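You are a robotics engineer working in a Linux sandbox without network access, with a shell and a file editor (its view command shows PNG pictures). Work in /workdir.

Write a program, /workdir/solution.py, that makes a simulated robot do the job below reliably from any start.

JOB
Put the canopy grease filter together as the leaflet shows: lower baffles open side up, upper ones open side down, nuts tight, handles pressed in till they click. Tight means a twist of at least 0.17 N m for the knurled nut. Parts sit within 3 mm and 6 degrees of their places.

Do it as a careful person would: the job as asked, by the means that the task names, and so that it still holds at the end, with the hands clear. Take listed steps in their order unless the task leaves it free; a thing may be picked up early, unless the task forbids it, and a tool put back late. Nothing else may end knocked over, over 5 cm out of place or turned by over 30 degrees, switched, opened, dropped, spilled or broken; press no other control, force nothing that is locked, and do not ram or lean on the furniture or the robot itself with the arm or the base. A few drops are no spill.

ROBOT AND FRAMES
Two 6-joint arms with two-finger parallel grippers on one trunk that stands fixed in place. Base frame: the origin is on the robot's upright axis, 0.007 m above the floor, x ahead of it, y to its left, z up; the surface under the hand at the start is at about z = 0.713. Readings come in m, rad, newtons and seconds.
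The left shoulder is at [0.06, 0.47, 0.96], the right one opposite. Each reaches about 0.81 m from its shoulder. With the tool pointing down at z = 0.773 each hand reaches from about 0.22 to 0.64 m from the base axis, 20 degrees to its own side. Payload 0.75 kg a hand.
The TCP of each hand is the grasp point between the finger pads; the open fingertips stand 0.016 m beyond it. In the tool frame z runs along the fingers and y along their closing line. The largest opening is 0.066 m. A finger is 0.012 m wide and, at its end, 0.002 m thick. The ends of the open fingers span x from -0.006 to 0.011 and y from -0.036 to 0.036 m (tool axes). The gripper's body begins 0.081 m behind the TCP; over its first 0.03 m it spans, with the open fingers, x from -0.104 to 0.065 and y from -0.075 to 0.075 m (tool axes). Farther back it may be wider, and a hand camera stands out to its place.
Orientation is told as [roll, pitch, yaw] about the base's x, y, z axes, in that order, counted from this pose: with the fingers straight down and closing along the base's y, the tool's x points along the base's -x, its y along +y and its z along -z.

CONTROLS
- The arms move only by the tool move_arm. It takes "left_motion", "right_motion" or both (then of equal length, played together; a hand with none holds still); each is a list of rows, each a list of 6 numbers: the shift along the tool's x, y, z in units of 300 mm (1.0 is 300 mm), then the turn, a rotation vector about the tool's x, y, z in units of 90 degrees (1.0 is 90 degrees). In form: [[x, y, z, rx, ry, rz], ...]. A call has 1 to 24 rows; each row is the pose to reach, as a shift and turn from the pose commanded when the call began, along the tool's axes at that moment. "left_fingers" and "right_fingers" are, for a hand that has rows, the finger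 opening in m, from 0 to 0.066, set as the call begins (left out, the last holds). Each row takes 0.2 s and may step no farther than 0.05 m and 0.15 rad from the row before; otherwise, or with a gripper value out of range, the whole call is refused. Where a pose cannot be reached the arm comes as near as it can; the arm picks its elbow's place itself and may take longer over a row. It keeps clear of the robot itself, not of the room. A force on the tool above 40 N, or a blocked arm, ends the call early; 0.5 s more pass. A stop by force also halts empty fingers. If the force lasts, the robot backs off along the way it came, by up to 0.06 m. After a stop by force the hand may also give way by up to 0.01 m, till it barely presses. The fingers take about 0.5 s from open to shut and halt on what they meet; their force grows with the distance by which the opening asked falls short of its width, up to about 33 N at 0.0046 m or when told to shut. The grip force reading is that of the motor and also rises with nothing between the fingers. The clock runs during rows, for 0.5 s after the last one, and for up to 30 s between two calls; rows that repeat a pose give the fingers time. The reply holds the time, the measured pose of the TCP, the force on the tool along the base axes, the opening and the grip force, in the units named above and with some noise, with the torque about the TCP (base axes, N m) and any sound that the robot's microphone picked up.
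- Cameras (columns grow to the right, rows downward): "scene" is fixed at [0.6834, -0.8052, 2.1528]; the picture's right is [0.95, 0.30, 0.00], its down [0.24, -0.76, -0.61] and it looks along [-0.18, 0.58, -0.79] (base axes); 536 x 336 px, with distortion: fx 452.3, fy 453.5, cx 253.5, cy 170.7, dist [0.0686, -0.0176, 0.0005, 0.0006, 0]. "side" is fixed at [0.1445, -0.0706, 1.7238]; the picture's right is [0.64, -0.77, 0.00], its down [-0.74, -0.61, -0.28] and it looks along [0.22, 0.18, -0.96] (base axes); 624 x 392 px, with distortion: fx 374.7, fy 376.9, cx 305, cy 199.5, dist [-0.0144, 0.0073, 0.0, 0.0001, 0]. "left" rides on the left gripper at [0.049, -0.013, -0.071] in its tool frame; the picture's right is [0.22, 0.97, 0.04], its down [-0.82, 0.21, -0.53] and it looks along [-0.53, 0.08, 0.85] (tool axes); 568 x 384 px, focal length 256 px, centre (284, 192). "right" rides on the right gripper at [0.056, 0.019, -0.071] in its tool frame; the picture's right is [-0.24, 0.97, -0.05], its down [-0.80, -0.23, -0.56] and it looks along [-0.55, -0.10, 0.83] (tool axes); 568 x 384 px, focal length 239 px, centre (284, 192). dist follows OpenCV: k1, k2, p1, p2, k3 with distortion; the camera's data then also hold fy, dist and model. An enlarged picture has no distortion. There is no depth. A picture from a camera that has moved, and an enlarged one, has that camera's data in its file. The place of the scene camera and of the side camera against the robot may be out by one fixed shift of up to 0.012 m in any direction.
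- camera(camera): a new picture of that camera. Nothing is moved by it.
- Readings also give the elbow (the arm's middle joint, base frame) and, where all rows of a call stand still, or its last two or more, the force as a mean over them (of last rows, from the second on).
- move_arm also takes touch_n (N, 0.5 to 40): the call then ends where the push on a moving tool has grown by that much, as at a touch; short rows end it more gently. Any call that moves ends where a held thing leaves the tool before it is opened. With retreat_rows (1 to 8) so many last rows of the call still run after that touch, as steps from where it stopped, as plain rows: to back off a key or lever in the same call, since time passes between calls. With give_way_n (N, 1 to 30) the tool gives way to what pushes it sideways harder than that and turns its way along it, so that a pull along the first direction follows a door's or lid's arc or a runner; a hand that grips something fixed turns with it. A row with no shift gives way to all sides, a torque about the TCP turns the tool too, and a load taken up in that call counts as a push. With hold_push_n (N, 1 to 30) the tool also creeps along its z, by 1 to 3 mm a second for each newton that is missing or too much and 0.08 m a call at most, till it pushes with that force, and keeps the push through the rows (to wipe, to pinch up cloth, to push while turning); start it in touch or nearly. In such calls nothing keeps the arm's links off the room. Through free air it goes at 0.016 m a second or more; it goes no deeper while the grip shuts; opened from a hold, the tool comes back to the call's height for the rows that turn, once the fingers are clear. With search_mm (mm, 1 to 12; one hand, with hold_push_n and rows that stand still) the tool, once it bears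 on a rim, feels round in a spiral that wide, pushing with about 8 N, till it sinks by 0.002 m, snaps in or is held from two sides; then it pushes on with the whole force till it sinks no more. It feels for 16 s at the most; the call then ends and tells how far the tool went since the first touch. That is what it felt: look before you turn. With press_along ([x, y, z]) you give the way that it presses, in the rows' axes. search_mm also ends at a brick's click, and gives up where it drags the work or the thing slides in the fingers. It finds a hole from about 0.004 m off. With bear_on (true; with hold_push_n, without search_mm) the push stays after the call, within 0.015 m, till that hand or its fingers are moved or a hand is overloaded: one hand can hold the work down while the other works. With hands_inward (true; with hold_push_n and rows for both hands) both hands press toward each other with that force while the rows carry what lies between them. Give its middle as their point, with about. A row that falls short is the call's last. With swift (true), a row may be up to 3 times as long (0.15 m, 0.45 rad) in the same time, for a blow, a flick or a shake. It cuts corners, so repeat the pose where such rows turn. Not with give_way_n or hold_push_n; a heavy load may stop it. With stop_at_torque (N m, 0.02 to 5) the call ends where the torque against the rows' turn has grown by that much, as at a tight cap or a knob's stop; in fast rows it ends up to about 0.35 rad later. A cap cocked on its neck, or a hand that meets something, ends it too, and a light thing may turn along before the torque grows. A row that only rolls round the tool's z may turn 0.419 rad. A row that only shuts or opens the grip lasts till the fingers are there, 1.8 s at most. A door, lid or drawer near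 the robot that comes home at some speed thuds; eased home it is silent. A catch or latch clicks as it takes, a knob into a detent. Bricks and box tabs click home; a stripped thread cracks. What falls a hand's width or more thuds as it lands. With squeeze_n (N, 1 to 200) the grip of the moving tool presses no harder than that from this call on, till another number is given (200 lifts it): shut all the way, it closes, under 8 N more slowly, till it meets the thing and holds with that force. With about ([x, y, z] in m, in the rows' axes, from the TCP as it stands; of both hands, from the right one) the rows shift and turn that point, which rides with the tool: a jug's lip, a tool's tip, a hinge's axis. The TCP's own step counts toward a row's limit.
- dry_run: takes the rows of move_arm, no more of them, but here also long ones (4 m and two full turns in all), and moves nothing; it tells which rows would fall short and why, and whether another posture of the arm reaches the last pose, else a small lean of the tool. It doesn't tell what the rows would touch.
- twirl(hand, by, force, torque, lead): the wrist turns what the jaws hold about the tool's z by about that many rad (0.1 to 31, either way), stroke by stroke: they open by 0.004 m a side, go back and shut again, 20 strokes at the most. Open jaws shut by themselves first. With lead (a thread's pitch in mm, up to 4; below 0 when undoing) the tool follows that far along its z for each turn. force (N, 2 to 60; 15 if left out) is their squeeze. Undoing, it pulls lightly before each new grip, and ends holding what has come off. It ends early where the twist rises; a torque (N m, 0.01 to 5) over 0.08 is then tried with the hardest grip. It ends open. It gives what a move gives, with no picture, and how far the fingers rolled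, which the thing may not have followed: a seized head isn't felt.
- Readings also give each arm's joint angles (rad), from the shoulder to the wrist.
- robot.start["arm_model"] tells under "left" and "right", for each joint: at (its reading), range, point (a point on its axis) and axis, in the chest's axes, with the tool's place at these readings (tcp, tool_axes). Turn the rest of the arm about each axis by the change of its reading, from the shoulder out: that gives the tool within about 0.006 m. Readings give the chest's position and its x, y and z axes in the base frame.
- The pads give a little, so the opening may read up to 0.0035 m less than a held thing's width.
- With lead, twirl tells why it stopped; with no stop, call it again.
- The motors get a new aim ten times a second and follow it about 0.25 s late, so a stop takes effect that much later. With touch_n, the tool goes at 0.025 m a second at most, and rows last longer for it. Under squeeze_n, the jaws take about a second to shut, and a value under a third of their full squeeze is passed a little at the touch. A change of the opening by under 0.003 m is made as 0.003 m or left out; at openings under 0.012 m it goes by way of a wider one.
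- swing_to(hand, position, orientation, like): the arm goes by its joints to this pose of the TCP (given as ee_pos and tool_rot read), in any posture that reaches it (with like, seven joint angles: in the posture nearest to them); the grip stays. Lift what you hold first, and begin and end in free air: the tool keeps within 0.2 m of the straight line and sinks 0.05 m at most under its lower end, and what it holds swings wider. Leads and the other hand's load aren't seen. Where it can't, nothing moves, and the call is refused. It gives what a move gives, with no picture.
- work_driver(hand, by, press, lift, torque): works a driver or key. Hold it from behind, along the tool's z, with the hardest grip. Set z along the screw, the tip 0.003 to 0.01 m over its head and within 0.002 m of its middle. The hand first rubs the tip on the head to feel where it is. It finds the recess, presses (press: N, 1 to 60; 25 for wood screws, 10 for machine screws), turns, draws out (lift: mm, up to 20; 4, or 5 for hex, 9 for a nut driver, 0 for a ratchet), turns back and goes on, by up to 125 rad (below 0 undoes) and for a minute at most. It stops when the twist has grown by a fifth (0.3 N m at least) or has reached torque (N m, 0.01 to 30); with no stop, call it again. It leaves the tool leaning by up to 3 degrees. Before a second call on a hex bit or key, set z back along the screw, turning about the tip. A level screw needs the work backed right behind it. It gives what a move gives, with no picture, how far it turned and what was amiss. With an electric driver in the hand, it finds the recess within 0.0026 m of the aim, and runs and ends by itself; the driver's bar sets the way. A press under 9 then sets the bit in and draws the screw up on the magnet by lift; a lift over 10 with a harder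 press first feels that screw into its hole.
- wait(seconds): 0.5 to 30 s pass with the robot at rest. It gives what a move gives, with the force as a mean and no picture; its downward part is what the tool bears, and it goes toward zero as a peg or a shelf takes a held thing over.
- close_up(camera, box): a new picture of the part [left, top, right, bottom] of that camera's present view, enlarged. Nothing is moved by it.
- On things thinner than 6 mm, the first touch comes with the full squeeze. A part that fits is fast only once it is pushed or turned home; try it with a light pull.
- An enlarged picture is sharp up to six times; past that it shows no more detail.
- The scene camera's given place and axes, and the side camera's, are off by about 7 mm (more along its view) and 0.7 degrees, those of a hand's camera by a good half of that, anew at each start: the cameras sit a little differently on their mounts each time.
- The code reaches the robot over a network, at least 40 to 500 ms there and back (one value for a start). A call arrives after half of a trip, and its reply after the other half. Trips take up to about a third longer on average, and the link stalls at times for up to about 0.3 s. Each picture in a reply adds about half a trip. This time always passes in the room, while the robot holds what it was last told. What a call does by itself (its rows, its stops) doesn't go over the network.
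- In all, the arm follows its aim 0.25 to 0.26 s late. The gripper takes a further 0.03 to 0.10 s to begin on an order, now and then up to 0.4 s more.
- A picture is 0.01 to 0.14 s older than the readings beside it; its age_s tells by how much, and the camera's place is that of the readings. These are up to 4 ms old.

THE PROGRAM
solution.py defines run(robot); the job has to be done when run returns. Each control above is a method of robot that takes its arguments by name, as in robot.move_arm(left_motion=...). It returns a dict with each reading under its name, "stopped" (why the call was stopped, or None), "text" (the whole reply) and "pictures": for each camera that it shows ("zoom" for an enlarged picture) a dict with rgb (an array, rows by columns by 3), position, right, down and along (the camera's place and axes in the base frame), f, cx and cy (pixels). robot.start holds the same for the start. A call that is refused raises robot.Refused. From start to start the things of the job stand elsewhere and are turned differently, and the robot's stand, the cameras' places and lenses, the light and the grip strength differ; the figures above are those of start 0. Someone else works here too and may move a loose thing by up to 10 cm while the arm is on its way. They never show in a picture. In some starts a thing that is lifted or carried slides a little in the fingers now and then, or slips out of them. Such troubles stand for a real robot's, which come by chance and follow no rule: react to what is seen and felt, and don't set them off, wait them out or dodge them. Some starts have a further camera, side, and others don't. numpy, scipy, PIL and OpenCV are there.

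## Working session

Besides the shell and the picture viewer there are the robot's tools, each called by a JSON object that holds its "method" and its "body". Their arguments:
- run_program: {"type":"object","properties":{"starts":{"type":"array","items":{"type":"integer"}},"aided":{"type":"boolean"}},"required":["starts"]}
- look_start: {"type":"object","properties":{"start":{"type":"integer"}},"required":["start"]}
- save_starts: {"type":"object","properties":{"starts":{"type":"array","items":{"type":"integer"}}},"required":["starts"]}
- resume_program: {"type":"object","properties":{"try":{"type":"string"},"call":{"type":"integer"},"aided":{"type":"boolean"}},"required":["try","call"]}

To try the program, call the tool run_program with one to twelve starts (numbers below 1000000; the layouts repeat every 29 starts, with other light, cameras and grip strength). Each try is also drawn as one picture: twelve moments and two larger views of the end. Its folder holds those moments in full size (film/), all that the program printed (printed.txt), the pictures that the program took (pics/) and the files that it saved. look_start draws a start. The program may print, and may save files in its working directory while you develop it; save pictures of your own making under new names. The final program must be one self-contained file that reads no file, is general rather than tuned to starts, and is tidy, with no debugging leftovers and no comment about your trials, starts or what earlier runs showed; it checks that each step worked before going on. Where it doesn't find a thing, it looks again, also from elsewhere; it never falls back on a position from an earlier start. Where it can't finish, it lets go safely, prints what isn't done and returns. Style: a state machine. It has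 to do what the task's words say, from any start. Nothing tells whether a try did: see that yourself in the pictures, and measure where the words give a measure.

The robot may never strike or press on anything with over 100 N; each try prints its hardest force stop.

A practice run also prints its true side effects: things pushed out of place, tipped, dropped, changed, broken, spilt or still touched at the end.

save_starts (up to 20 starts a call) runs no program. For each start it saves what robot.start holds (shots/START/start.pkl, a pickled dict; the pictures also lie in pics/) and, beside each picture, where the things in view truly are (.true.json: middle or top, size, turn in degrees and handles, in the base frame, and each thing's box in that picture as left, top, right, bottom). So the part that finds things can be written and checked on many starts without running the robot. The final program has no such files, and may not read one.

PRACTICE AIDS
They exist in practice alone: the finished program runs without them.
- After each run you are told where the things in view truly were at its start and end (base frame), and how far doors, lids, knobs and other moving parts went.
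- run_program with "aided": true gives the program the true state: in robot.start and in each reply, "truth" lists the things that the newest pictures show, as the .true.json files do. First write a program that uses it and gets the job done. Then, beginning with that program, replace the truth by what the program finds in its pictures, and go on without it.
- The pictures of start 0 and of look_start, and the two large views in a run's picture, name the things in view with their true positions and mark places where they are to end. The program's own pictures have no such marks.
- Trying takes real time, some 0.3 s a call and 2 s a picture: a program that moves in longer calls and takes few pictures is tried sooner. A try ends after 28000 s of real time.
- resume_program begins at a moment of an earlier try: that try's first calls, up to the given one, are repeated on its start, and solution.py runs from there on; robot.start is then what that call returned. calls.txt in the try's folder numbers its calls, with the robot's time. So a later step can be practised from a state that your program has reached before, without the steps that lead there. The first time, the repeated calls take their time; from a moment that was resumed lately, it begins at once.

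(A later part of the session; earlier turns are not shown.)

```bash
cd /workdir && cat src/75_plan.py src/80_handle.py
```

```text
# ---------------------------------------------------------------------------
# Choosing grasps. A grasp is the pose of the tool in the axes of the part.
# ---------------------------------------------------------------------------

# For each kind, in mm: where along it the fingertips may go, and how far below its top.
GRIPS = {"baffle": ((0, -10, 10, -22, 22), (10, 5)), "comb": ((0,), (10, 6)), "strip": ((0, -10, 10, -20, 20), (7,)),
         "nut": ((0,), (10.5,)), "handle": ((0, -10, 10, -18, 18), (10,)), "block": ((0, -15, 15), (8,))}
PITCHES = (0, -10, 10, -20, 20, -28, 28, -35, 35, -41, 41, -45, 45, -48)
ROLLS = (0, -8, 8, -15, 15, -21, 21)


def face_up(part):
    """The axis of a part that is nearest to upright."""
    return np.round(levelled(part.pose[:3, :3])[2])


def width_in(part, grasp):
    """How far apart the fingers stay in this grasp."""
    if part.kind == "handle":
        return 10 * MM
    return (part.shape.high - part.shape.low)[np.abs(grasp[:3, 1]).argmax()]


def grasps_for(part):
    """Grasps from above across the part's width, and what each costs."""
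    offsets, depths = GRIPS[part.kind]
    up = face_up(part)
    disc, rim = part.kind == "nut" and up[2] != 0, part.kind == "nut" and up[2] == 0
    yaws = np.arange(0, 360, 15 if disc else 90 if rim else 180)
    offset, depth, *angles = np.array(list(itertools.product(offsets, depths, yaws, PITCHES, ROLLS))).T
    yaw, pitch, roll = np.array(angles) * DEG
    cost = (offset / 15) ** 2 + 0.1 * (max(depths) - depth) + 2 * pitch ** 2 + 40 * roll ** 2
    along = np.eye(3)[2 if up[0] else 0]
    axes = np.c_[along, cross(up, along), up]
    low, high = part.shape.bulk[0]
    length, width, height = np.abs((high - low) @ axes) / MM
    slant, skew = np.abs(np.sin([pitch, roll]))
    depth = np.minimum(depth + 6 * rim + width / 2 * skew, height - 1 - 5 * slant - (width / 2 + 2) * skew)
    tips = np.c_[offset, 0 * offset, height / 2 - depth] * MM
    grasps = pose((low + high) / 2, axes) @ pose(tips, rot_z(yaw) @ rot_x(roll) @ rot_y(pitch) @ DOWN)
    grasps = grasps @ pose(np.where((disc & (pitch == 0))[:, None], -TIP * UP, -TIP))
    holds = (depth + 4 * slant - width / 2 * skew > 1.9) & (np.abs(offset) <= np.maximum(length / 2 - 20 - 16 * slant, 0))
    if part.kind == "handle" and up[1] != 0:
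        more = post_grasps(up)
        return np.r_[grasps[holds], more], np.r_[cost[holds], np.ones(len(more))]
    return grasps[holds], cost[holds]


def post_grasps(up):
    """Grasps on the posts of a lying handle; with those that lean over its bar, the hand can stand it up."""
    grasps = []
    for side, lean in itertools.product(SIDES, np.array([-40, -28, -14, 0, 15, 30, 33, 36, 39]) * DEG):
        along = -np.cos(lean) * up - np.sin(lean) * UP
        ahead = np.sin(lean) * up - np.cos(lean) * UP
        tip = np.array([side * PIN_X, 0, min(12 - 16 * lean, 7.5 - 6 * lean)]) * MM + min(8 * abs(lean) - 3.5, 0.3) * MM * up
        grasps.append(pose(tip, np.c_[ahead, cross(along, ahead), along]) @ pose(-TIP))
    return np.array(grasps)


def tilts(part, grasps, up):
    """For each grasp, the direction of the part to have upright when it is let go, so that it ends a quarter turn
    nearer to lying with this direction up: toppled sideways or stood on end. Zero where the grasp allows neither."""
    now, size = face_up(part), part.shape.high - part.shape.low
    ahead = unit(cross(grasps[:, :3, 1], now))
    ahead *= np.where((ahead * grasps[:, :3, 2]).sum(1) > 0, -1, 1)[:, None]
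    aside = cross(ahead, now)
    aside *= np.where(aside @ up < 0, -1, 1)[:, None]
    topples = (np.abs(aside) @ size < np.abs(now) @ size + 8 * MM) & ((aside - now) @ up > 0.9)
    stands = ~topples & ((ahead - now) @ up > 0.9) & (part.kind in ("nut", "baffle"))
    tilt = unit(topples[:, None] * (now + aside) + stands[:, None] * (ahead + 0.2 * (part.kind == "nut") * now))
    hand = (carried(grasps, HULL[HULL_OPENING[:, 1] == 0]) * tilt[:, None]).sum(2).min(1)
    return tilt * (hand > (part.shape.start @ tilt.T).min(0) + 8 * MM)[:, None]


def turned_seats(kind, seats):
    """Each seat in all the turns in which the part fits it."""
    turns = pose(rotation=rot_z(np.arange(0, 360, 45 if kind == "nut" else 180) * DEG))
    return np.concatenate([seat @ turns for seat in seats])


class Planner(Surveyor):
    def effort(self, arm, places, part, least=3 * MM, ignore=(), play=0.02, opening=None):
        """What it costs to have the hand on a part at each of these poses; infinite where it can't be."""
        leeway = arm.leeway(places.reshape(-1, 4, 4)).reshape(places.shape[:-2])
        cost = np.where(leeway > play, np.maximum(0, 1 - leeway / 0.25) + np.maximum(0, 1 - leeway / 0.05), np.inf)
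        if least is not None and np.isfinite(cost).any():
            if opening is None:
                opening = arm.opening if arm.load else max(width_in(part, grasp) for grasp in grasps_for(part)[0][::20])
            room = self.table.clearance(places[np.isfinite(cost)], opening, [*self.with_riders(part), *ignore])
            cost[np.isfinite(cost)] += np.where(room > least, 3 * np.maximum(0, 1 - room / (11 * MM)), np.inf)
        return cost

    def qualms(self, places):
        """What it costs to try again what has lately gone wrong."""
        marks = [TIP, (0, 0.03, -0.03), (0, -0.03, -0.03)]
        return sum(3 * np.exp(-(norm(carried(places, marks) - apply(miss, marks)).max(-1) / 0.02) ** 2) for miss in self.misses)

    def with_riders(self, part):
        """The part, and for the block the handles that stand in it."""
        return [part] + [handle for handle in self.table.of_kind("handle") if part.kind == "block"
                         and handle.upright and part.distance(handle.core).max() < 25 * MM]

    def piled_on(self, part):
        """The loose parts that lie on this one."""
        return [other for other in self.table.parts if other not in self.with_riders(part) and not self.table.lies_flat(other)
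                and part.distance(other.core - 8 * MM * UP).min() < min(MM, part.distance(other.core + 8 * MM * UP).min() - 4 * MM)]

    def obstacles(self, part):
        """The loose parts whose removal gives the hands more room at this one, the most helpful first."""
        grasps = grasps_for(part)[0]
        places = (part.pose @ grasps)[np.any([arm.leeway(part.pose @ grasps) > 0.02 for arm in self.arms], 0)]

        def room_without(other):
            ignore = self.with_riders(part) + self.with_riders(other)
            return self.table.clearance(places, width_in(part, grasps[0]), ignore).max(initial=-1)

        riders = [rider for other in self.table.parts for rider in self.with_riders(other)[1:]]
        gains = {other: room_without(other) - room_without(part) + 0.1 * (30 * MM - other.distance(part.skin).min()).clip(0)
                 for other in self.table.parts if other is not part and other not in riders}
        return sorted((other for other in gains if gains[other] > MM), key=gains.get, reverse=True)

    def best_drag(self, part):
        """The cost and the arm to drag a part to where a hand can take it: the tool's pose on it, and the shift."""
        table, group = self.table, self.with_riders(part)
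        grasps, cost = grasps_for(part)
        places, points = part.pose @ grasps, np.r_[part.skin, part.core]
        shifts = grid((-0.085, -0.085), (0.085, 0.085), 0, 0.01)
        for share in (1, 0.75, 0.5, 0.25):
            room = table.distance(points + share * shifts[:, None], group).min(1)
            shifts = shifts[room > min(table.distance(points, group).min() - MM, 2 * MM)]
        shifts = shifts[[table.inside(part.middle + shift) > min(table.inside(part.middle), 0.02) for shift in shifts]]
        shifts = shifts[norm(shifts) > 15 * MM]
        top = (part.pose[2, 3] + MM) if part.kind == "baffle" and part.upright else part.top_near(part.middle)
        bearing = pose((top - carried(places, HULL[:12])[..., 2].min(1))[:, None] * UP) @ places
        plain = np.argsort(cost + RANDOM.random(len(cost)))[:150]
        after = np.min([self.effort(arm, pose(shifts)[:, None] @ places[plain], part) + cost[plain] for arm in self.arms], (0, 2))
        options = [(np.inf, None, None, None)]
        for arm in self.arms:
            start = self.effort(arm, bearing, part, opening=0) + 0.3 * cost + self.qualms(bearing)
            best = np.argsort(start)[:20]
            total = self.effort(arm, pose(shifts)[:, None] @ bearing[best], part, opening=0) + start[best]
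            total += (after + 25 * norm(shifts))[:, None]
            if len(shifts):
                shift, k = np.unravel_index(total.argmin(), total.shape)
                options.append((total.min(), arm, bearing[best[k]], shifts[shift]))
        return min(options, key=lambda option: option[0])

    def can_turn(self, arm, seats):
        """Whether the hand can turn right round on nuts at each of these poses."""
        tools = pose(seats[:, None, :3, 3] + 19 * MM * UP, rot_z(np.arange(12) * np.pi / 6) @ DOWN)
        able = arm.leeway(tools.reshape(-1, 4, 4)).reshape(-1, 12).max(1) > 0.12
        able[able] = self.table.room(carried(tools[able], HULL + 0.035 * HULL_OPENING)).min((1, 2)) > 8 * MM
        return able

    def seat_efforts(self, arm, part, grasps, seats):
        """For each of the seats and each grasp, what it costs to bring the part there."""
        table = self.table
        places = (table.frame.pose @ seats)[:, None] @ grasps
        if part.kind == "nut":
            centred = (grasps[:, 2, 2] < -np.cos(3.5 * DEG)) & (norm(carried(grasps, [TIP * UP])[:, 0, :2]) < 1.8 * MM)
            return np.where(self.can_turn(arm, table.frame.pose @ seats)[:, None] & centred, 0, np.inf)
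        cost = np.full(places.shape[:2], np.inf)
        handiest = np.argsort(self.effort(arm, places, part, None), 0, "stable")[:max(2, 400 // len(grasps))]
        handiest = handiest, np.arange(len(grasps))
        cost[handiest] = self.effort(arm, places[handiest], part, MM, [b for b in table.fitted if b.kind == "strip"],
                                     0.02 if part.kind == "baffle" else 0.05)
        return cost

    def best_grasp(self, part, onward=None):
        """The cost, arm and grasp to take a part with; onward tells what it costs to go on with each grasp."""
        grasps, cost = grasps_for(part)
        options = []
        for arm in self.arms:
            total = cost + self.effort(arm, part.pose @ grasps, part) + self.qualms(part.pose @ grasps)
            usable = np.isfinite(total)
            if onward and usable.any():
                total[usable] += np.minimum(onward(arm, part, grasps[usable]) + cost[usable], 7)
            options.append((total.min(), arm, grasps[total.argmin()]))
        return min(options, key=lambda option: option[0])

    def best_spot(self, arm, onward=None, up=None):
        """Where to put the load down: close by, and so that a hand can take it there and go on with it."""
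        part = arm.load
        spots, room = self.table.free_spots(part, face_up(part) if up is None else up)
        cost = self.effort(arm, spots @ arm.grasp, part, None) if len(spots) else np.zeros(0)
        if not np.isfinite(cost).any():
            raise Trouble(f"there is no room to put the {part.kind} down")
        spots, room = spots[np.isfinite(cost)][:600], room[np.isfinite(cost)][:600]
        cost = self.effort(arm, spots @ arm.grasp, part) + 3 * norm(spots[:, :3, 3] - part.pose[:3, 3])
        cost += 2 * np.maximum(0, 1 - room / (18 * MM)) + 0.1 * np.abs(arm.inverse(spots @ arm.grasp) - arm.joints).max(1)
        if onward:
            grasps, grasp_cost = grasps_for(part)
            options = []
            for taker in self.arms:
                total = 2 * grasp_cost + onward(taker, part, grasps)
                best = np.argsort(total + 0.05 * RANDOM.random(len(total)))[:12]
                places = spots[:, None] @ grasps[best]
                pick = (self.effort(taker, places, part, None) + total[best]).argmin(1)
                options.append(self.effort(taker, places[np.arange(len(spots)), pick], part) + total[best][pick])
            cost += np.minimum(np.min(options, 0), 10 + 30 * norm(spots[:, :3, 3] - self.table.frame.middle))
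        if not np.isfinite(cost.min()):
            raise Trouble(f"there is no room to put the {part.kind} down")
        print('spot', len(spots), round(cost.min(), 2), spots[cost.argmin(), :2, 3])  #dev
        return spots[cost.argmin()]

    def best_pull(self, seats):
        """The arm, grasp on an upper baffle and shift that bring these studs in reach, and what is in the way."""
        table = self.table
        baffle = min((b for b in table.fitted if not b.upright), key=lambda b: norm(b.middle - table.frame.middle))
        grasps, cost = grasps_for(baffle)
        grasps, cost = grasps[cost < 0.6], cost[cost < 0.6]
        shifts = grid((-0.2, -0.25), (0.1, 0.25), 0, 0.01)
        for seat in table.frame.pose @ seats:
            shifts = shifts[np.any([self.can_turn(arm, pose(seat[:3, 3] + shifts + 0.015 * unit(seat[:3, 3] - arm.shoulder)))
                                    for arm in self.arms], 0)]
        shifts = shifts[table.room(table.frame.corners + shifts[:, None]).min(1) > 0.02]
        if not len(shifts):
            raise Trouble("the studs can't be brought in reach")
        swept = np.linspace(0.1, 1, 10)[:, None, None] * shifts[:, None, None]
        struck = np.array([table.beside_frame(part.skin - swept).min((1, 2)) < np.minimum(8 * MM, table.beside_frame(part.skin).min())
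                           for part in table.parts])
        total = np.array([self.effort(arm, pose(shifts)[:, None] @ baffle.pose @ grasps, baffle, None)
                          + self.effort(arm, baffle.pose @ grasps, baffle) + cost for arm in self.arms])
        total += (20 * norm(shifts) + 2 * struck.sum(0))[:, None]
        if not np.isfinite(total.min()):
            raise Trouble("no hand can pull the frame")
        arm, shift, grasp = np.unravel_index(total.argmin(), total.shape)
        return self.arms[arm], baffle, grasps[grasp], shifts[shift], list(itertools.compress(table.parts, struck[:, shift]))


# ---------------------------------------------------------------------------
# Handling one part: taking it and putting it down.
# ---------------------------------------------------------------------------

class Handler(Planner):
    def hover(self, arm, place):
        """Looks at what the fingers would take at this pose, from just over it."""
        self.travel(arm, raised(place, 45 * MM * place[2, 2] ** 2), fingers=WIDE_OPEN)
        DEV['tag'] = 'pick'  #dev
        return arm.look()

    def grip(self, arm, part, grasp):
        width = width_in(part, grasp)
        place = part.pose @ grasp
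        room = self.table.clearance(place, width, self.with_riders(part))
        gap = np.clip(room / 2, 1.5 * MM, min(6 * MM, (WIDE_OPEN - width) / 2))
        above = raised(place, part.top_near(apply(place, TIP)) - apply(place, TIP)[2] + 8 * MM)
        arm.move(above, pace=0.012, rest=1, fingers=width + 2 * gap)
        arm.settle(above, (min(gap / MM / 2, 1 if part.kind == "nut" else 2), 3))
        a = DEV['settle']  #dev
        arm.move(place, pace=0.006, rest=1)
        arm.settle(place, (1 if part.kind in ("nut", "handle") else 3, 1), tries=3)
        self.misses.append(place)
        if arm.miss(place, [TIP]).max() > 5 * MM:
            print('missed', step_between(place, arm.pose) / SC, arm.push)  #dev
            raise Trouble(f"the fingers don't get round the {part.kind}")
        arm.move(rest=1, fingers=0)
        print('take', arm.name, part.kind, 'room', round(room / MM, 1), a, DEV['settle'], 'w', arm.opening / MM, arm.push, step_between(place, arm.pose) / SC)  #dev
        if not -4.5 * MM < arm.opening - width < 2.5 * MM:
            arm.move(rest=1, fingers=arm.opening + 2 * gap)
            raise Trouble(f"the {part.kind} is not between the fingers")
        self.misses.pop()
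        across = place[:3, 1]
        arm.grasp = inv(shifted(part.pose, across * (across @ (arm.tip - apply(place, TIP))))) @ arm.pose

    def take(self, arm, part, grasp):
        view = self.hover(arm, part.pose @ grasp)
        if not self.table.confirm(part, [view]):
            self.misses.append(part.pose @ grasp)
            raise Trouble(f"the {part.kind} is not where it was")
        if part.kind == "nut" and abs(part.pose[2, 2]) > 0.95 and self.table.shows_collar(view, part) == part.upright:
            part.pose = flipped(part)
            raise Rethink("the nut lies on its other face")
        if not np.isfinite(self.effort(arm, (part.pose @ grasp)[None], part, 1.5 * MM, play=0)[0]):
            raise Rethink(f"the {part.kind} can't be taken that way")
        self.grip(arm, part, grasp)
        part.riders = {rider: inv(part.pose) @ rider.pose for rider in self.with_riders(part)[1:]}
        arm.load, arm.sounds = part, []

    def lift(self, arm):
        arm.rise(25 * MM)
        self.check_load(arm, arm.look())

    def find_load(self, arm, view):
        """Finds how the part sits in the fingers: as before, unless the view clearly shows that it slid."""
        part, before, results = arm.load, arm.grasp, []
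        views = list(dict.fromkeys([view, tinted(view, part.kind)]))
        for handicap, shift, twist, enough in ((0, [1, 0.3, 0.4], [0.5, 0.4, 0.3], 0.85), (0.06, [3, 0.4, 2.5], [3, 4, 1], 0.55),
                                               (0.12, [10, 0.6, 4], [5, 12, 2], 0)):
            part.pose = arm.pose @ inv(before)
            doubt = spread(shift, np.multiply(twist, 0.3 if part.kind in ("nut", "handle") else 1), arm.pose[:3, :3])
            share, _ = locate(views, [part], Unknown(part, doubt, arm.tip), part.riders, 300 * shift[0] + 200)
            results.append((share - handicap, part.pose))
            if share > enough:
                break
        share, place = max(results, key=lambda result: result[0])
        part.move_to(place if share > 0.35 else arm.pose @ inv(before))
        arm.grasp = inv(part.pose) @ arm.pose
        print('load', np.array([r[0] for r in results]), _, step_between(np.eye(4), before @ inv(arm.grasp)) / SC)  #dev
        return share > 0.25

    def check_load(self, arm, view):
        if not self.find_load(arm, view):
            raise Trouble(f"the {arm.load.kind} does not show in the fingers")

    def let_go(self, arm):
        arm.load = None
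        arm.move(rest=2, fingers=max(arm.opening + 10 * MM, 20 * MM))
        arm.rise(35 * MM, -arm.pose[:3, 2])

    def put_down(self, arm, spot):
        part = arm.load
        self.travel(arm, raised(spot @ arm.grasp, 14 * MM))
        DEV['tag'] = 'put'  #dev
        self.find_load(arm, arm.look())
        arm.settle(raised(spot @ arm.grasp, 12 * MM), (3, 2.5))
        arm.move(spot @ arm.grasp, pace=0.005, rest=1)
        arm.settle(spot @ arm.grasp, (5, 2), tries=1)
        part.move_to(pose([*part.pose[:2, 3], spot[2, 3]], spot[:3, :3]))
        self.let_go(arm)

    def drag(self, part, arm, place, shift):
        """Bears lightly on a part with the shut fingertips and slides it."""
        bearing = inv(part.pose) @ place
        self.misses.append(place)
        if not self.table.confirm(part, [self.hover(arm, place)]):
            raise Trouble(f"the {part.kind} is not where it was")
        place = part.pose @ bearing
        arm.move(raised(place, 16 * MM), pace=0.012, rest=1, fingers=0)
        arm.touch_down(place, 5 * MM)
        start = arm.tip
        arm.move(arm.dipped(shifted(place, shift), 5 * MM), pace=0.004, rest=1)
        print('dragged', shift / MM, (arm.tip - start) / MM, arm.push)  #dev
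        part.pose = shifted(part.pose, (arm.tip - start) * [1, 1, 0])
        arm.rise(35 * MM)

    def unload(self, arm):
        """Lowers the load onto whatever is under it and lets go."""
        drops = np.arange(0, 0.3, 2 * MM)
        points = arm.load.skin - drops[:, None, None] * UP
        room = np.minimum(self.table.distance(points, [arm.load, *arm.load.riders]), points[..., 2] - self.table.level)
        arm.load = None
        arm.move(raised(arm.pose, -drops[(room.min(1) < 2 * MM).argmax()]), pace=0.006, rest=1)
        self.let_go(arm)
```

```bash
cd /workdir && cat src/85_fit.py
```

```text
# ---------------------------------------------------------------------------
# Fitting one part into the frame.
# ---------------------------------------------------------------------------

FULL_ROLL = 2.8
THREAD_PITCH = 1 * MM
TIGHT = 0.17
SPIRAL = np.array([min(0.3 + k / 16, 1, (22 - k) / 4) * rot_z(0.85 * k)[:, 0] for k in range(23)])


class Fitter(Handler):
    def check_frame(self, view, guide=None, doubt=spread([2.5, 2.5, 0.7], [0.2, 0.2, 0.9])):
        """Finds where the assembly stands as seen from this view, and most exactly the guide in it."""
        table = self.table
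        unknown = Unknown(table.assembly, doubt)
        share, count = locate([view], table.assembly, unknown, table.parts, 500)
        fine = Unknown(table.assembly, spread(0.5, [0.1, 0.1, 0.2]))
        fit([view], [guide or table.frame], [fine], table.bodies, (2, 1, 0.7))
        print('frame', round(share, 2), count, unknown.total / SC, fine.total / SC, np.array(agreement([view], [guide or table.frame], table.bodies)))  #dev
        if share < 0.36 or count < 60:
            raise Trouble("the frame is not where it was")

    def look_round(self, points, views, count, arms=None):
        """Adds views of these points from other sides, and makes all agree on where the assembly stands."""
        frame, relative = self.table.frame, []
        for k in range(count):
            if k == len(views):
                views.append(self.look_at(points, arms=arms, heights=(0.1, 0.16), earlier=views))
            self.table.set_frame(frame.pose)
            self.check_frame(views[k])
            relative.append(inv(frame.pose) @ views[k].pose)
        self.table.set_frame(frame.pose)
        for view, place in zip(views, relative):
            view.pose = frame.pose @ place
        return views

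    def lies_in_seat(self, part, seat, step, views):
        """Finds how a part lies that should be in this seat; tells whether it is."""
        part.pose = self.table.frame.pose @ seat
        twist = [0.5, 0.5, 0.1] if part.kind == "nut" else [2, 0.7, 0.2]
        unknown = Unknown(part, spread([0.8, 0.5, 2], twist, part.pose[:3, :3]))
        share, _ = locate([tinted(view, part.kind) for view in views], [part], unknown, self.table.bodies, 500)
        print('inspect', part.kind, round(share, 2), _, self.misfit(part, seat).ravel() / MM, round(part.pose[2, 1] / DEG, 1))  #dev
        return share > 0.36 and self.has_entered(part, seat, step)

    def has_entered(self, part, seat, step):
        misfit = self.misfit(part, seat)
        return norm(misfit[:, :2]).max() < 3 * MM and misfit[:, 2].max() < step.allowance and part.pose[2, 2] * seat[2, 2] > 0.98

    def misfit(self, part, seat):
        """For each end of a part, how far it is from its seat, along the frame's axes."""
        ends = np.outer(SIDES, [part.shape.high[0] * (part.kind != "nut"), 0, 0])
        return apply(inv(self.table.frame.pose) @ part.pose, ends) - apply(seat, ends)

    def look_past(self, arm, place, targets):
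        """Goes to the pose nearest to this one from which the load hides none of one of these groups of points."""
        shifts = grid((-0.13, -0.13), (0.13, 0.13), 0, 0.015)
        lens = copy.copy(arm.lens)
        lens.pose, lens.free = place @ arm.mount, arm.unmasked(arm.lens, arm.opening)
        back = arm.grasp @ inv(place)
        points = targets - shifts[:, None, None]
        seen = lens.shows(lens.project(points), 25)
        seen &= ~arm.load.shape.hides(apply(back, points.reshape(-1, 3)), apply(back, lens.pose[:3, 3])).reshape(seen.shape)
        cost = (20 * (1 - seen.mean(2)) + 30 * norm(points - lens.pose[:3, 3]).mean(2)).min(1) + 20 * norm(shifts)
        cost += self.effort(arm, pose(shifts) @ place, arm.load, 8 * MM)
        cost[self.table.room(apply(inv(back), arm.load.shape.corners) + shifts[:, None]).min(1) < 10 * MM] = np.inf
        self.travel(arm, shifted(place, shifts[cost.argmin()] * np.isfinite(cost.min())))
        DEV['tag'] = 'past'  #dev
        return arm.look()

    def line_up(self, arm, guide=None, **options):
        """Finds the load and the assembly in one picture."""
        DEV['tag'] = 'over'  #dev
        view = arm.look()
        self.check_load(arm, view)
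        self.check_frame(view, guide, **options)

    def height_over(self, arm, seat):
        """Looks how far over the seat the higher end of the load is."""
        print('lower', DEV['settle'], self.misfit(arm.load, seat).ravel() / MM, arm.push)  #dev
        DEV['tag'] = 'in'  #dev
        self.check_load(arm, arm.look())
        print('   in', self.misfit(arm.load, seat).ravel() / MM)  #dev
        return self.misfit(arm.load, seat)[:, 2].max()

    def lay_baffle(self, arm, seat, step):
        """Dips one end of the baffle between its guides, slides it to the wall and lowers the other."""
        part, frame = arm.load, self.table.frame
        half, low = part.shape.high[0], step.entry / 4
        slope = (step.entry + 7 * MM - low) / (2 * half)
        stages = [(5, step.entry + 5 * MM, slope), (5, low, slope), (-2, low, slope), (-3.5, low, 0), (0, step.release, 0)]
        ways = []
        for end in SIDES:
            hinge = pose([end * half, 0, apply(seat, part.shape.corners)[:, 2].min()])
            ways.append([hinge @ pose([-end * back * MM, 0, height], rot_y(end * tilt)) @ inv(hinge) @ seat
                         for back, height, tilt in stages])
        first, *rest = min(ways, key=lambda way: self.effort(arm, frame.pose @ way[2:3] @ arm.grasp, part, 0)[0])
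        self.travel(arm, frame.pose @ raised(first, 8 * MM) @ arm.grasp)
        for _ in range(4):
            self.line_up(arm)
            arm.move(frame.pose @ first @ arm.grasp, pace=0.006, rest=1)
            arm.settle(frame.pose @ first @ arm.grasp, (1.5, 1.5), apply(inv(arm.pose), part.core[[0, -1]]))
            arm.move(*frame.pose @ rest @ arm.grasp, pace=0.003, rest=1)
            if self.height_over(arm, seat) < step.release + 5 * MM:
                return
            arm.move(raised(arm.pose, step.entry), frame.pose @ raised(first, 8 * MM) @ arm.grasp, pace=0.008, rest=1)
        raise Trouble("the baffle does not go in")

    def find_holes(self, arm, seat, step):
        """Bears down lightly and, if need be, stirs; tells whether both ends have gone in."""
        touch = self.table.frame.pose @ raised(seat, step.entry - MM) @ arm.grasp
        arm.touch_down(touch, 5 * MM)
        for radius in (0, 1.5 * MM, 2.5 * MM):
            if radius:
                arm.move(*arm.dipped(pose(radius * SPIRAL) @ touch, 5 * MM), rest=1)
            depth = step.entry - self.height_over(arm, seat)
            misfit = self.misfit(arm.load, seat)
            short_pins = arm.load.kind == "handle" and radius > 0 and norm(misfit[:, :2]).max() < 1.2 * MM
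            if depth > (0.5 if short_pins else 2.5) * MM:
                return True
            if np.ptp(misfit[:, 2]) > 10 * MM:
                break
        return False

    def sink(self, arm, seat, step):
        """Takes the load down its guides in stages, as far as it goes freely."""
        for height in np.arange(step.release, step.entry - 8 * MM, 7 * MM)[::-1]:
            arm.move(self.table.frame.pose @ raised(seat, height) @ arm.grasp, pace=0.004, rest=1)
            print('sink', self.misfit(arm.load, seat).ravel() / MM, arm.push)  #dev
            if self.misfit(arm.load, seat)[:, 2].mean() > height + 5 * MM or arm.push > BEARING:
                return arm.move(arm.pose)
            arm.catch_up(0.4)

    def thread_on(self, arm, seat, step):
        """Lowers a comb or strip over its two studs, or a handle's pins into their holes."""
        table, part = self.table, arm.load
        guide, span, level = table.frame, STUD_Y, step.entry
        if part.kind == "handle":
            strips = [body for body in table.fitted if body.kind == "strip"]
            guide, span, level = min(strips, key=lambda body: norm((table.fitted[body] - seat)[:3, 3])), PIN_X, 0
        marks = np.array([[(end * span + x, y, level / MM) for x in (-12, 12) for y in (-12, 0, 12)] for end in SIDES]) * MM
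        for _ in range(4):
            table.set_frame(table.frame.pose)
            above = table.frame.pose @ raised(seat, step.entry + 16 * MM) @ arm.grasp
            self.check_frame(self.look_past(arm, above, apply(table.frame.pose @ seat, marks)), guide)
            arm.move(*self.route(arm, table.frame.pose @ raised(seat, step.entry + 12 * MM) @ arm.grasp), rest=1)
            self.line_up(arm, guide, doubt=spread([0.6, 0.6, 0.4], [0.1, 0.1, 0.25]))
            if self.find_holes(arm, seat, step):
                return self.sink(arm, seat, step)
            arm.rise(step.entry + 10 * MM - self.misfit(part, seat)[:, 2].min())
            if arm.leeway(table.frame.pose @ raised(seat, step.release) @ arm.grasp) < 0:
                break
        raise Trouble(f"the {part.kind} does not go in")

    def start_nut(self, arm, seat, step):
        """Sets the nut on its stud, turns it, and tries with a light pull whether the thread has taken."""
        frame, nut = self.table.frame, arm.load

        def over(height):
            tool = pose(apply(frame.pose, seat[:3, 3]), DOWN)
            tool = tool @ pose(rotation=rot_z(-FULL_ROLL - arm.inverse(tool)[5]))
            return shifted(tool, height * UP - tool[:3, :3] @ inv(arm.grasp)[:3, 3])

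        self.travel(arm, over(step.entry + 24 * MM))
        for _ in range(4):
            DEV['tag'] = 'over'  #dev
            self.check_frame(arm.look())
            view = arm.look(apply(frame.pose, seat[:3, 3]) + 20 * MM * UP, 2.0)
            self.check_load(arm, view)
            self.check_frame(view, doubt=spread(0.4, 0.1))
            if not np.isfinite(self.seat_efforts(arm, nut, arm.grasp[None], seat[None]).min()):
                raise Rethink("the nut sits askew in the fingers")
            arm.touch_down(over(step.entry), 4.5 * MM)
            print('on', DEV['settle'], self.misfit(nut, seat)[0] / MM, arm.push)  #dev
            arm.roll(2 * FULL_ROLL)
            print('rolled', self.misfit(nut, seat)[0] / MM)  #dev
            at_rest = arm.pose
            arm.move(arm.dipped(at_rest, -8 * MM), pace=0.004, rest=1)
            print('pulled', self.misfit(nut, seat)[0] / MM, arm.push)  #dev
            DEV['tag'] = 'in'  #dev
            view = arm.look(nut.middle, 1.5)
            self.check_load(arm, view)
            self.check_frame(view)
            print('seen', self.misfit(nut, seat)[0] / MM)  #dev
            *aside, height = self.misfit(nut, seat)[0]
            if norm(aside) < 2 * MM and height < step.allowance:
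                return arm.move(at_rest)
            arm.roll(-FULL_ROLL - 0.1 - arm.joints[5])
            arm.move(raised(arm.pose, 10 * MM), over(step.entry + 24 * MM), pace=0.005, rest=1)
        raise Trouble("the nut does not take the thread")

    def regrip_nut(self, arm, nut, seat, aside=0.0):
        """Opens the hand, turns it back and takes the nut again, so far aside of the tool's axis."""
        frame = self.table.frame
        arm.move(raised(arm.pose, MM), rest=1, fingers=34 * MM)
        arm.roll(-FULL_ROLL - arm.joints[5])
        DEV['tag'] = 'nut'  #dev
        view = arm.look(nut.middle, 1.5)
        self.check_frame(view, doubt=spread([1.5, 1.5, 0.4], [0.1, 0.1, 0.7]))
        nut.pose = pose([*apply(frame.pose, seat[:3, 3])[:2], nut.pose[2, 3]])
        unknown = Unknown(nut, spread([1, 1, 0.8], 0.1))
        share, _ = locate([view], [nut], unknown, tries=500)
        print('nut', round(share, 2), unknown.total[:3] / MM, self.misfit(nut, seat)[0] / MM)  #dev
        if share < 0.4:
            raise Trouble("the nut is not on its stud")
        place = pose(nut.pose[:3, 3] + (TIP[2] + 3 * MM) * UP, levelled(arm.pose[:3, :3])) @ pose([-aside, 0, 0])
        arm.settle(place, (1, 1.2), tries=3)
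        arm.move(rest=1, fingers=0)
        if abs(arm.opening - 22 * MM) > 2.5 * MM:
            raise Trouble("the nut is not between the fingers")

    def pull_tight(self, arm, friction):
        """Turns on in small steps; tells whether the twist has risen well past what is asked."""
        twists = []
        while arm.joints[5] < FULL_ROLL + 0.1 and len(twists) < 20:
            arm.roll(0.035)
            twists.append(arm.twist - friction)
            if np.greater(twists, 1.55 * TIGHT).sum() > 1 or np.greater(twists, 1.2 * TIGHT).sum() > 5:
                print('tight', np.array(twists), friction, arm.opening)  #dev
                return True
        print('loose', np.array(twists), friction)  #dev
        return False

    def tighten(self, arm, nut, seat):
        """Runs the nut down stroke by stroke, slowly toward the end, and pulls it tight in the middle of the pads."""
        arm.load, frictions = None, []
        for _ in range(16):
            self.regrip_nut(arm, nut, seat)
            turns_left = self.misfit(nut, seat)[0, 2] / THREAD_PITCH
            arm.roll(0.2)
            frictions.append(arm.twist)
            friction = np.clip(np.median(frictions), 0.05, 0.15)
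            if arm.twist > friction + 0.1 or arm.roll(2 * FULL_ROLL - 0.2, 0.4 if turns_left > 2.5 else 0.12, stop_at_torque=0.1):
                self.regrip_nut(arm, nut, seat, 0.8 * TIP[0])
                if self.pull_tight(arm, friction):
                    loosen_test(self, arm, nut, seat, friction)  #dev
                    if min(turns_left, self.misfit(nut, seat)[0, 2] / THREAD_PITCH) > 3.5:
                        raise Trouble("the nut binds before it is down")
                    return
            else:
                nut.pose = raised(nut.pose, -0.8 * THREAD_PITCH)
        raise Trouble("the nut does not come tight")

    def press(self, arm):
        """Presses down harder and harder till something snaps in; tells whether it did."""
        start = place = arm.pose
        while not any("snap" in sound or "click" in sound for sound in arm.sounds):
            if arm.push > 33 or start[2, 3] - place[2, 3] > 40 * MM:
                arm.move(start, pace=0.006)
                return False
            place = shifted(place, (start - arm.pose)[:3, 3] * [0.7, 0.7, 0] - 2.5 * MM * UP)
            arm.move(place, pace=0.002, rest=1)
            st(arm, arm.sounds)  #dev
        arm.move(raised(start, -MM), pace=0.006)
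        return True
```

```bash
cd /workdir && cat src/90_job.py; cat e5.py mk.sh dev_head.py dev_tail.py
```

```text
# ---------------------------------------------------------------------------
# The job, as a state machine. Each state is a method that returns the next.
# ---------------------------------------------------------------------------

MOST_SETBACKS, MOST_MOVES = 12, 40


class Job(Fitter):
    def __init__(self, robot):
        super().__init__(robot)
        self.step = self.arm = self.part = self.seat = None
        self.setbacks = self.moves = 0

    def free_seats(self, step):
        return np.array([seat for seat in step.seats
                         if all(norm(seat[:3, 3] - taken[:3, 3]) > 3 * MM for taken in self.table.fitted.values())])

    @property
    def goals(self):
        """The poses in the frame at which a part of the present step may be let go."""
        return pose(self.step.release * UP) @ turned_seats(self.step.kind, self.free_seats(self.step))

    def entered_seat(self, part):
        """The free seat in which a part lies, or into which it only has to be turned or pressed."""
        seats = turned_seats(part.kind, self.free_seats(self.step)) if self.step and part.kind == self.step.kind else []
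        return next((seat for seat in seats if self.has_entered(part, seat, self.step)), None)

    def facing(self, part):
        """1 if a part lies as the present step wants it, 0 on its side, -1 the other way up."""
        return face_up(part) @ self.step.seats[0][2, :3]

    def wanted(self):
        """The loose parts that the present step can use; of the baffles, those that need the least turning."""
        parts = self.table.of_kind(self.step.kind)
        if self.step.kind != "baffle":
            return parts
        best = max([*map(self.facing, parts), 0 if self.table.missing("baffle") else -1])
        return [part for part in parts if self.facing(part) == best]

    def needs_turning(self, part):
        return self.facing(part) < (0 if part.kind == "handle" else 1)

    def onward(self, arm, part, grasps):
        """For each grasp, what it costs to go on with the part: to turn it over, or to bring it to a seat."""
        if self.needs_turning(part):
            return np.where(tilts(part, grasps, self.step.seats[0][2, :3]).any(1), 0, np.inf)
        return self.seat_efforts(arm, part, grasps, self.goals).min(0)

    def prepare(self):
        self.find_frame()
        self.calibrate()
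        self.survey()
        return self.choose

    def choose(self):
        table = self.table
        table.set_frame(table.frame.pose)
        self.step = next((step for step in STEPS if len(self.free_seats(step))), None)
        self.moves += 1
        if self.moves > MOST_MOVES:
            return self.finish
        if self.step is None:
            return self.verify
        for part in table.parts:
            if self.entered_seat(part) is not None:
                self.part, self.seat = part, self.entered_seat(part)
                return self.regrip if part.kind in ("nut", "handle") else self.inspect
        parts = self.wanted()
        strays = [part for part in table.parts if table.beside_frame(part.core).min() < 0]
        if strays and not set(strays) & set(parts):
            self.part = min(strays, key=lambda part: part.kind != "block")
            return self.clear
        if self.step.kind == "nut" and not any(self.can_turn(arm, table.frame.pose @ self.goals).any() for arm in self.arms):
            return self.pull_frame
        parts = [part for part in parts if part in strays] or parts
        if not parts:
            raise Trouble(f"there is no part left for the {self.step.name}")
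        costs = np.array([np.inf if self.piled_on(part) else self.best_grasp(part, self.onward)[0] for part in parts])
        hardest_first = self.step.kind in ("nut", "handle")
        self.part = parts[np.where(np.isfinite(costs), -costs if hardest_first else costs, 100 + RANDOM.random(len(parts))).argmin()]
        return self.fetch if np.isfinite(costs.min()) else self.make_room

    def make_room(self):
        """Frees a part that no hand can take: drags it, or moves what is in the way."""
        blocked = self.part
        for self.part in self.piled_on(blocked) + [blocked] + self.obstacles(blocked):
            if not self.piled_on(self.part) and np.isfinite(self.best_grasp(self.part)[0]):
                return self.clear
            cost, *how = self.best_drag(self.part)
            print('== drag', self.part.kind, self.part.middle[:2], cost)  #dev
            if np.isfinite(cost):
                self.drag(self.part, *how)
                return self.review
        self.part = blocked
        raise Trouble(f"no hand can get at the {blocked.kind}")

    def clear(self):
        cost, arm, grasp = self.best_grasp(self.part)
        print('== clear', self.part.kind, cost)  #dev
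        if self.piled_on(self.part) or not np.isfinite(cost):
            return self.make_room
        self.take(arm, self.part, grasp)
        self.lift(arm)
        self.put_down(arm, self.best_spot(arm))
        return self.review if self.part.kind == "handle" else self.choose

    def pull_frame(self):
        table = self.table
        arm, baffle, grasp, shift, in_the_way = self.best_pull(self.free_seats(self.step))
        print('== pull', arm.name, shift / MM, [p.kind for p in in_the_way])  #dev
        if in_the_way:
            self.part = min(in_the_way, key=lambda part: part.kind != "block")
            return self.clear
        self.part = table.frame
        self.check_frame(self.hover(arm, baffle.pose @ grasp))
        self.grip(arm, baffle, grasp)
        start = arm.pose
        arm.move(shifted(start, shift - MM * UP), pace=0.006, rest=1)
        table.set_frame(arm.pose @ inv(start) @ table.frame.pose)
        self.let_go(arm)
        self.check_frame(self.look_at(table.frame.skin, arms=[arm]), doubt=spread([3, 3, 0.7], [0.2, 0.2, 3]))
        return self.choose

    def fetch(self):
        cost, self.arm, grasp = self.best_grasp(self.part, self.onward)
        print('== fetch', self.step.name, round(cost, 2), self.arm.name, self.part.middle[:2], apply(grasp, TIP) / MM, grasp[:3, 2])  #dev
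        self.take(self.arm, self.part, grasp)
        self.lift(self.arm)
        return self.turn_over if self.needs_turning(self.part) else self.bring

    def change_grip(self):
        """Puts the part down where it can be taken in a better way."""
        self.put_down(self.arm, self.best_spot(self.arm, self.onward))
        return self.choose

    def turn_over(self):
        tilt = tilts(self.part, self.arm.grasp[None], self.step.seats[0][2, :3])[0]
        print('== turn', face_up(self.part), tilt)  #dev
        if not tilt.any():
            return self.change_grip
        self.put_down(self.arm, self.best_spot(self.arm, up=tilt))
        return self.review

    def bring(self):
        arm, step, goals = self.arm, self.step, self.goals
        places = self.table.frame.pose @ goals
        cost = self.seat_efforts(arm, arm.load, arm.grasp[None], goals)[:, 0]
        cost += 0.1 * np.abs(arm.inverse(places @ arm.grasp) - arm.joints).max(1)
        cost += 3 * norm(places[:, :3, 3] - arm.tip) if step.kind == "nut" else -0.5 * norm(places[:, :3, 3] - arm.shoulder)
        if not np.isfinite(cost.min()):
            return self.change_grip
        self.seat = raised(goals[cost.argmin()], -step.release)
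        {"baffle": self.lay_baffle, "nut": self.start_nut}.get(step.kind, self.thread_on)(arm, self.seat, step)
        if step.kind == "nut" or step.kind == "handle" and abs(apply(arm.grasp, TIP)[0]) < 15 * MM:
            return self.fasten
        self.let_go(arm)
        return self.inspect

    def inspect(self):
        """Looks from three sides how the part lies that was let go in the frame."""
        DEV['tag'] = 'inspect'  #dev
        views = self.look_round(self.part.skin, [], 3, self.arm and [self.arm])
        if not self.lies_in_seat(self.part, self.seat, self.step, views):
            raise Trouble(f"the {self.part.kind} does not lie in its seat")
        return self.regrip if self.part.kind == "handle" else self.tick_off

    def regrip(self):
        """Takes hold of a nut or handle that stands in its seat but isn't fast yet."""
        part = self.part
        cost, self.arm, grasp = self.best_grasp(part, lambda *held: self.seat_efforts(*held, self.seat[None])[0])
        if not np.isfinite(cost):
            raise Trouble(f"the {part.kind} can't be reached in its seat")
        self.take(self.arm, part, grasp)
        return self.fasten

    def fasten(self):
        if self.part.kind == "nut":
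            self.tighten(self.arm, self.part, self.seat)
        elif not self.press(self.arm):
            raise Trouble("the handle does not click")
        self.let_go(self.arm)
        return self.tick_off

    def tick_off(self):
        self.table.parts.remove(self.part)
        self.table.fitted[self.part] = self.seat
        self.setbacks = self.moves = 0
        self.misses.clear()
        return self.choose

    def verify(self):
        """Looks whether all nuts and handles are still in their seats; any that isn't is done again."""
        table = self.table
        DEV['tag'] = 'verify'  #dev
        views = self.look_round(table.frame.skin, [], 5)
        for step in STEPS[-2:]:
            for part, seat in list(table.fitted.items()):
                if part.kind == step.kind and not self.lies_in_seat(part, seat, step, views):
                    del table.fitted[part]
                    table.parts.append(part)
                    self.step, self.part = step, part
                    raise Trouble(f"a {part.kind} is not in its seat")
        return self.finish

    def after(self, trouble):
        """The state to go on with when a step has not worked."""
        print(f"Setback: {trouble}")
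        if isinstance(trouble, Rethink):
            return self.change_grip if self.arm and self.arm.load else self.choose
        self.setbacks += 1
        if self.setbacks > MOST_SETBACKS + 3:
            return self.report
        return self.free_hands if self.table.area is not None or self.setbacks > 3 else self.prepare

    def free_hands(self):
        for arm in self.arms:
            if arm.load and self.entered_seat(arm.load) is None:
                arm.rise(15 * MM)
                try:
                    spot = self.best_spot(arm)
                except Trouble:
                    self.unload(arm)
                else:
                    self.put_down(arm, spot)
            elif arm.tip[2] < self.table.level + 0.1:
                self.let_go(arm)
        return self.review if self.setbacks <= MOST_SETBACKS and self.table.area is not None else self.finish

    def guesses(self):
        """Where a part may be without having fallen: where it was left, in a free seat, or on its way into one."""
        step = self.step or STEPS[0]
        heights = np.arange(0, step.entry, 6 * MM) if step.kind != "baffle" else [0]
        guesses = [Body(step.kind, self.table.frame.pose @ raised(seat, height)) for seat in self.free_seats(step) for height in heights]
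        return guesses + [Body(self.part.kind, self.part.pose)] if self.part else guesses

    def review(self):
        """Looks anew at how things lie, round the last part worked on and then ever farther out."""
        table, views, part = self.table, [], self.part or self.table.frame
        if part in table.parts:
            table.parts.remove(part)
        points = grid(WORK_LOW + 0.04, WORK_HIGH - [0.08, 0.04], table.level + 0.02, 0.03)
        points = points[table.room(points) > 0]
        apart = norm((points[:, None] - part.skin)[..., :2]).min(1)
        DEV['tag'] = 'review'  #dev
        for reach in (0.05, 0.13, 0.25, 1, 1)[min(self.setbacks // 2, 3):]:
            near = points[apart < apart.min() + reach]
            self.sweep(views, near, self.arms, 5 + int(5 * reach), 2.5)
            print('review', reach, len(views))  #dev
            table.update(views, near.min(0)[:2] - 0.06, near.max(0)[:2] + 0.06, self.guesses(), 0.07 * (reach < 1))
            if not any(map(table.missing, KIT)):
                break
        self.check_faces(views)
        return self.choose

    def finish(self):
        for arm in self.arms:
            self.park(arm)
        return self.report

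    def report(self):
        undone = [f"{len(self.free_seats(step))} of the {step.name}" for step in STEPS if len(self.free_seats(step))]
        print("Not done: " + ", ".join(undone) if undone else "The filter is put together.")
def main(robot):
    J, state = begin(robot)
    J.__dict__.setdefault('setbacks', 0); J.__dict__.setdefault('moves', 0); J.views = J.views or []
    out = []
    while state:
        try: state = state()
        except (Trouble, robot.Refused) as t:
            out.append('%d %s' % (DEV['n'], ('DROP ' + J.part.kind) if 'slipped' in str(t) else str(t)[4:44])); state = J.after(t)
            if len(out) > 14 or J.setbacks > 4: state = J.report
        if state and state.__name__ in ('choose', 'review'): snap(); checkpoint(J, state)
    builtins.print('; '.join(out)); builtins.print('FITTED', len(J.table.fitted))
cat dev_head.py src/*.py dev_tail.py e0.py "$@" > solution.py
import os
os.environ['OPENBLAS_NUM_THREADS'] = '1'
import builtins, pickle, time, traceback
import numpy as np
np.set_printoptions(precision=2, suppress=True, linewidth=200)
SC = np.array([.001] * 3 + [np.pi / 180] * 3)
DEV = dict(n=0, log=None, view=None, bodies=lambda: [], snaps=[], calls=[])
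def print(*a):
    if DEV['log'] is None: return builtins.print(*a)
    builtins.print(DEV['n'], *a, file=DEV['log'], flush=True)


class Proxy:
    def __init__(s, robot):
        DEV['robot'] = robot
    def __getattr__(s, name):
        if name.startswith('__'): raise AttributeError(name)
        f = getattr(DEV['robot'], name)
        if name in ('start', 'Refused'): return f
        def call(**kw):
            snap()
            r = f(**kw); DEV['n'] += 1
            DEV['calls'].append((DEV['n'], name, kw, {k: v for k, v in r.items() if k != 'pictures'}))
            extra = [l for l in r['text'].split('\n')[1:] if not l.startswith(('left_', 'right_', 'chest', 't:', 'left joint', 'right joint'))]
            if name != 'close_up' and (r['stopped'] or 'heard' in r): print('  <', name, (r['stopped'] or '')[:75], r.get('heard', ''))
            return r
        return call
_close_up = close_up
def close_up(*a):
    DEV['view'] = v = _close_up(*a); v.n = DEV['n']; return v
def snap():
    v = DEV['view']
    if v is not None:
        DEV['snaps'].append(dict(n=v.n, pose=v.pose, free=np.packbits(v.free[::4, ::4], 1), cam=v.arm.name if hasattr(v, 'arm') else 'fixed', bodies=[(b.kind, b.pose) for b in DEV['bodies']()], tag=DEV.get('tag')))
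    DEV['view'] = None
def dump():
    pickle.dump(dict(snaps=DEV['snaps'], calls=DEV['calls'], data=DEV.get('data')), open('rec.pkl', 'wb'))
def run(robot):
    DEV['log'] = open('log.txt', 'w'); t = time.time()
    try: main(Proxy(robot))
    except Exception:
        print(traceback.format_exc()); builtins.print(traceback.format_exc()[-350:])
    snap(); dump(); builtins.print('calls', DEV['n'], 'real', int(time.time() - t), 'cpu', int(time.process_time()))
```

```bash
cd /workdir && cat e0.py ed.py lb.sh lg.sh; cat xdry.py; cat sv.py | head -60; ls runs | tail -20
```

```text
RESUME = None
def checkpoint(J, state):
    J.views = []
    for a in J.arms: a.masks = {}; a.lens.rgb = a.lens.tone = None
    keep = [(b, b.shape) for b in J.table.bodies]
    for b, _ in keep: b.shape = None
    os.makedirs('ck', exist_ok=True)
    class P(pickle.Pickler):
        def persistent_id(s, o):
            if isinstance(o, type) and o.__name__ in globals() and globals()[o.__name__] is o and o.__module__ == Job.__module__: return o.__name__
    import gzip
    P(gzip.open('ck/%d.pkl' % (DEV['n'] + DEV.get('n0', 0)), 'wb', 1)).dump((J, state.__name__))
    for b, s in keep: b.shape = s
def restore(f):
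    import gzip
    class U(pickle.Unpickler):
        def persistent_load(s, n): return type('S', (), dict(__new__=lambda c, *a: object.__new__(c))) if n == 'Step' else globals()[n]
    J, name = U(gzip.open(f)).load()
    for b in J.table.bodies + [J.part or J.table.frame]: b.shape = SHAPES[b.kind]; b.__dict__.setdefault('reliefs', {})
    J.__dict__.setdefault('misses', [])
    DEV['J'] = J
    J.step = next((s for s in STEPS if len(J.free_seats(s))), None)
    for a in J.arms: a.__dict__.setdefault('sounds', [])
    DEV['bodies'] = lambda: J.table.bodies; DEV['n0'] = int(f.split('/')[-1][:-4])
    return J, getattr(J, name)
def begin(robot):
    if robot.start['t'] > 1: return restore(open('/workdir/resume.txt').read().strip())
    J = DEV['J'] = Job(robot); return J, J.prepare
def st(arm, t=''):
    r = arm.reply; n = arm.name
    print(t, 'tip', apply(inv(DEV['J'].table.frame.pose) @ arm.pose, [0, 0, .016]) / MM, 'F', r[n + '_ft_force'], 'T', r[n + '_wrist_torque'], 'w', r[n + '_grip_width'], r[n + '_grip_force'], 'roll', round(arm.readings[5], 2))
def begin(robot):
    if robot.start['t'] > 1:
        best = None
        for f in open('/workdir/resume.txt').read().split():
            J, s = restore(f)
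            d = sum(norm(a.forward(a.readings)[:3, 3] - robot.start[a.name + '_ee_pos']) for a in J.arms)
            if best is None or d < best[0]: best = d, f
        print('resume', best)
        return restore(best[1])
    J = DEV['J'] = Job(robot); return J, J.prepare
def loosen_test(J, arm, nut, seat, friction):
    if not DEV.get('loosen'): return
    DEV['loosen'] -= 1
    J.regrip_nut(arm, nut, seat, 0.8 * TIP[0])
    for sign, count in ((1, 30), (-1, 8)):
        T = []; q = arm.joints[5]
        for k in range(count):
            arm.roll(0.05 if sign > 0 else -0.02); T.append((arm.twist, arm.joints[5] - q))
        print('test', sign, np.array(T).T)
    J.pull_tight(arm, friction)
import glob
def F(n): return glob.glob(f'src/{n}_*.py')[0] if isinstance(n,int) else n
def sub(f,a,b):
    f=F(f);s=open(f).read(); assert s.count(a)==1,(f,s.count(a),a); open(f,'w').write(s.replace(a,b))
def redef(f,name,new):
    """replace a def (by its first line's start) with new text"""
    f=F(f);L=open(f).read().split('\n');i=[k for k,l in enumerate(L) if l.lstrip().startswith('def %s('%name)];assert len(i)==1,(name,i);i=i[0]
    ind=len(L[i])-len(L[i].lstrip());j=i+1
    while j<len(L) and (not L[j].strip() or len(L[j])-len(L[j].lstrip())>ind): j+=1
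    k=j
    while not L[j-1].strip(): j-=1
    L[i:(j if new else k)]=new.strip('\n').split('\n') if new else [];open(f,'w').write('\n'.join(L))
# brief log
awk -v a=$2 -v b=$3 '$1>=a && $1<=b && $2!="frame" && $2!="load" && !($2=="nut" && $4~/\[/) && $2!="on" && $2!="rolled" && $2!="pulled" && $2!="lower"' runs/$(echo $1 | sed 's/\//_start/')/log.txt | sed 's/array//g; s/  */ /g' | cut -c1-${4:-130}
# lg.sh run from to
awk -v a=$2 -v b=$3 '$1+0>=a && $1+0<=b' runs/$1/log.txt | cut -c1-${4:-150}
from xpl import *
# plan the next action offline
class Stop(Exception): pass
def dry(J):
    def take(arm,part,g): builtins.print('   TAKE',arm.name,part.kind,(part.middle[:2]/MM).round(),apply(g,TIP)/MM,g[:3,2]);raise Stop
    def drag(part,arm,place,shift): builtins.print('   DRAG',arm.name,part.kind,(apply(place,TIP)-J.table.level*UP)/MM,place[:3,2],shift/MM);part.move_to(shifted(part.pose,shift))
    J.take=take;J.drag=drag;J.review=J.choose;s=J.choose;J.moves=36;t=time.time()
    try:
        while s.__name__!='finish': s=s()
    except Stop: pass
    except Trouble as e: builtins.print('   T',e)
    builtins.print('   %.1f s'%(time.time()-t))
if __name__=='__main__':
  for a in sys.argv[1:]:
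    J,n=ck(a);builtins.print(a,n);dry(J)
from xv import *
# sv.py cols scale run:n,n,.. run:a-b[:tag] ... [x]
ims=[]
for a in sys.argv[3:]:
  if a=='x': continue
  r,ns,*tag=a.split(':');r=r.replace('/','_start')
  for s in record(r)['snaps']:
    if any((int(n.split('-')[0])<=s['n']<=int(n.split('-')[-1])) for n in ns.split(',')) and (not tag or s['tag'] in tag[0].split(',')): ims.append(draw(loadview(r,s),[Body(*b) for b in s['bodies']] if 'x' not in sys.argv else [],f"{r[4:]} {s['n']} {s['tag']}"))
tile(ims[:24],'tmp/a.png',int(sys.argv[1]),float(sys.argv[2]))
024_start2
024_start3
024_start5
024_start7
025_start7
026_start10
027_start7
028_start0
028_start1
028_start11
028_start13
028_start15
028_start2
028_start3
028_start4
028_start5
028_start6
028_start8
028_start9
029_start11
```

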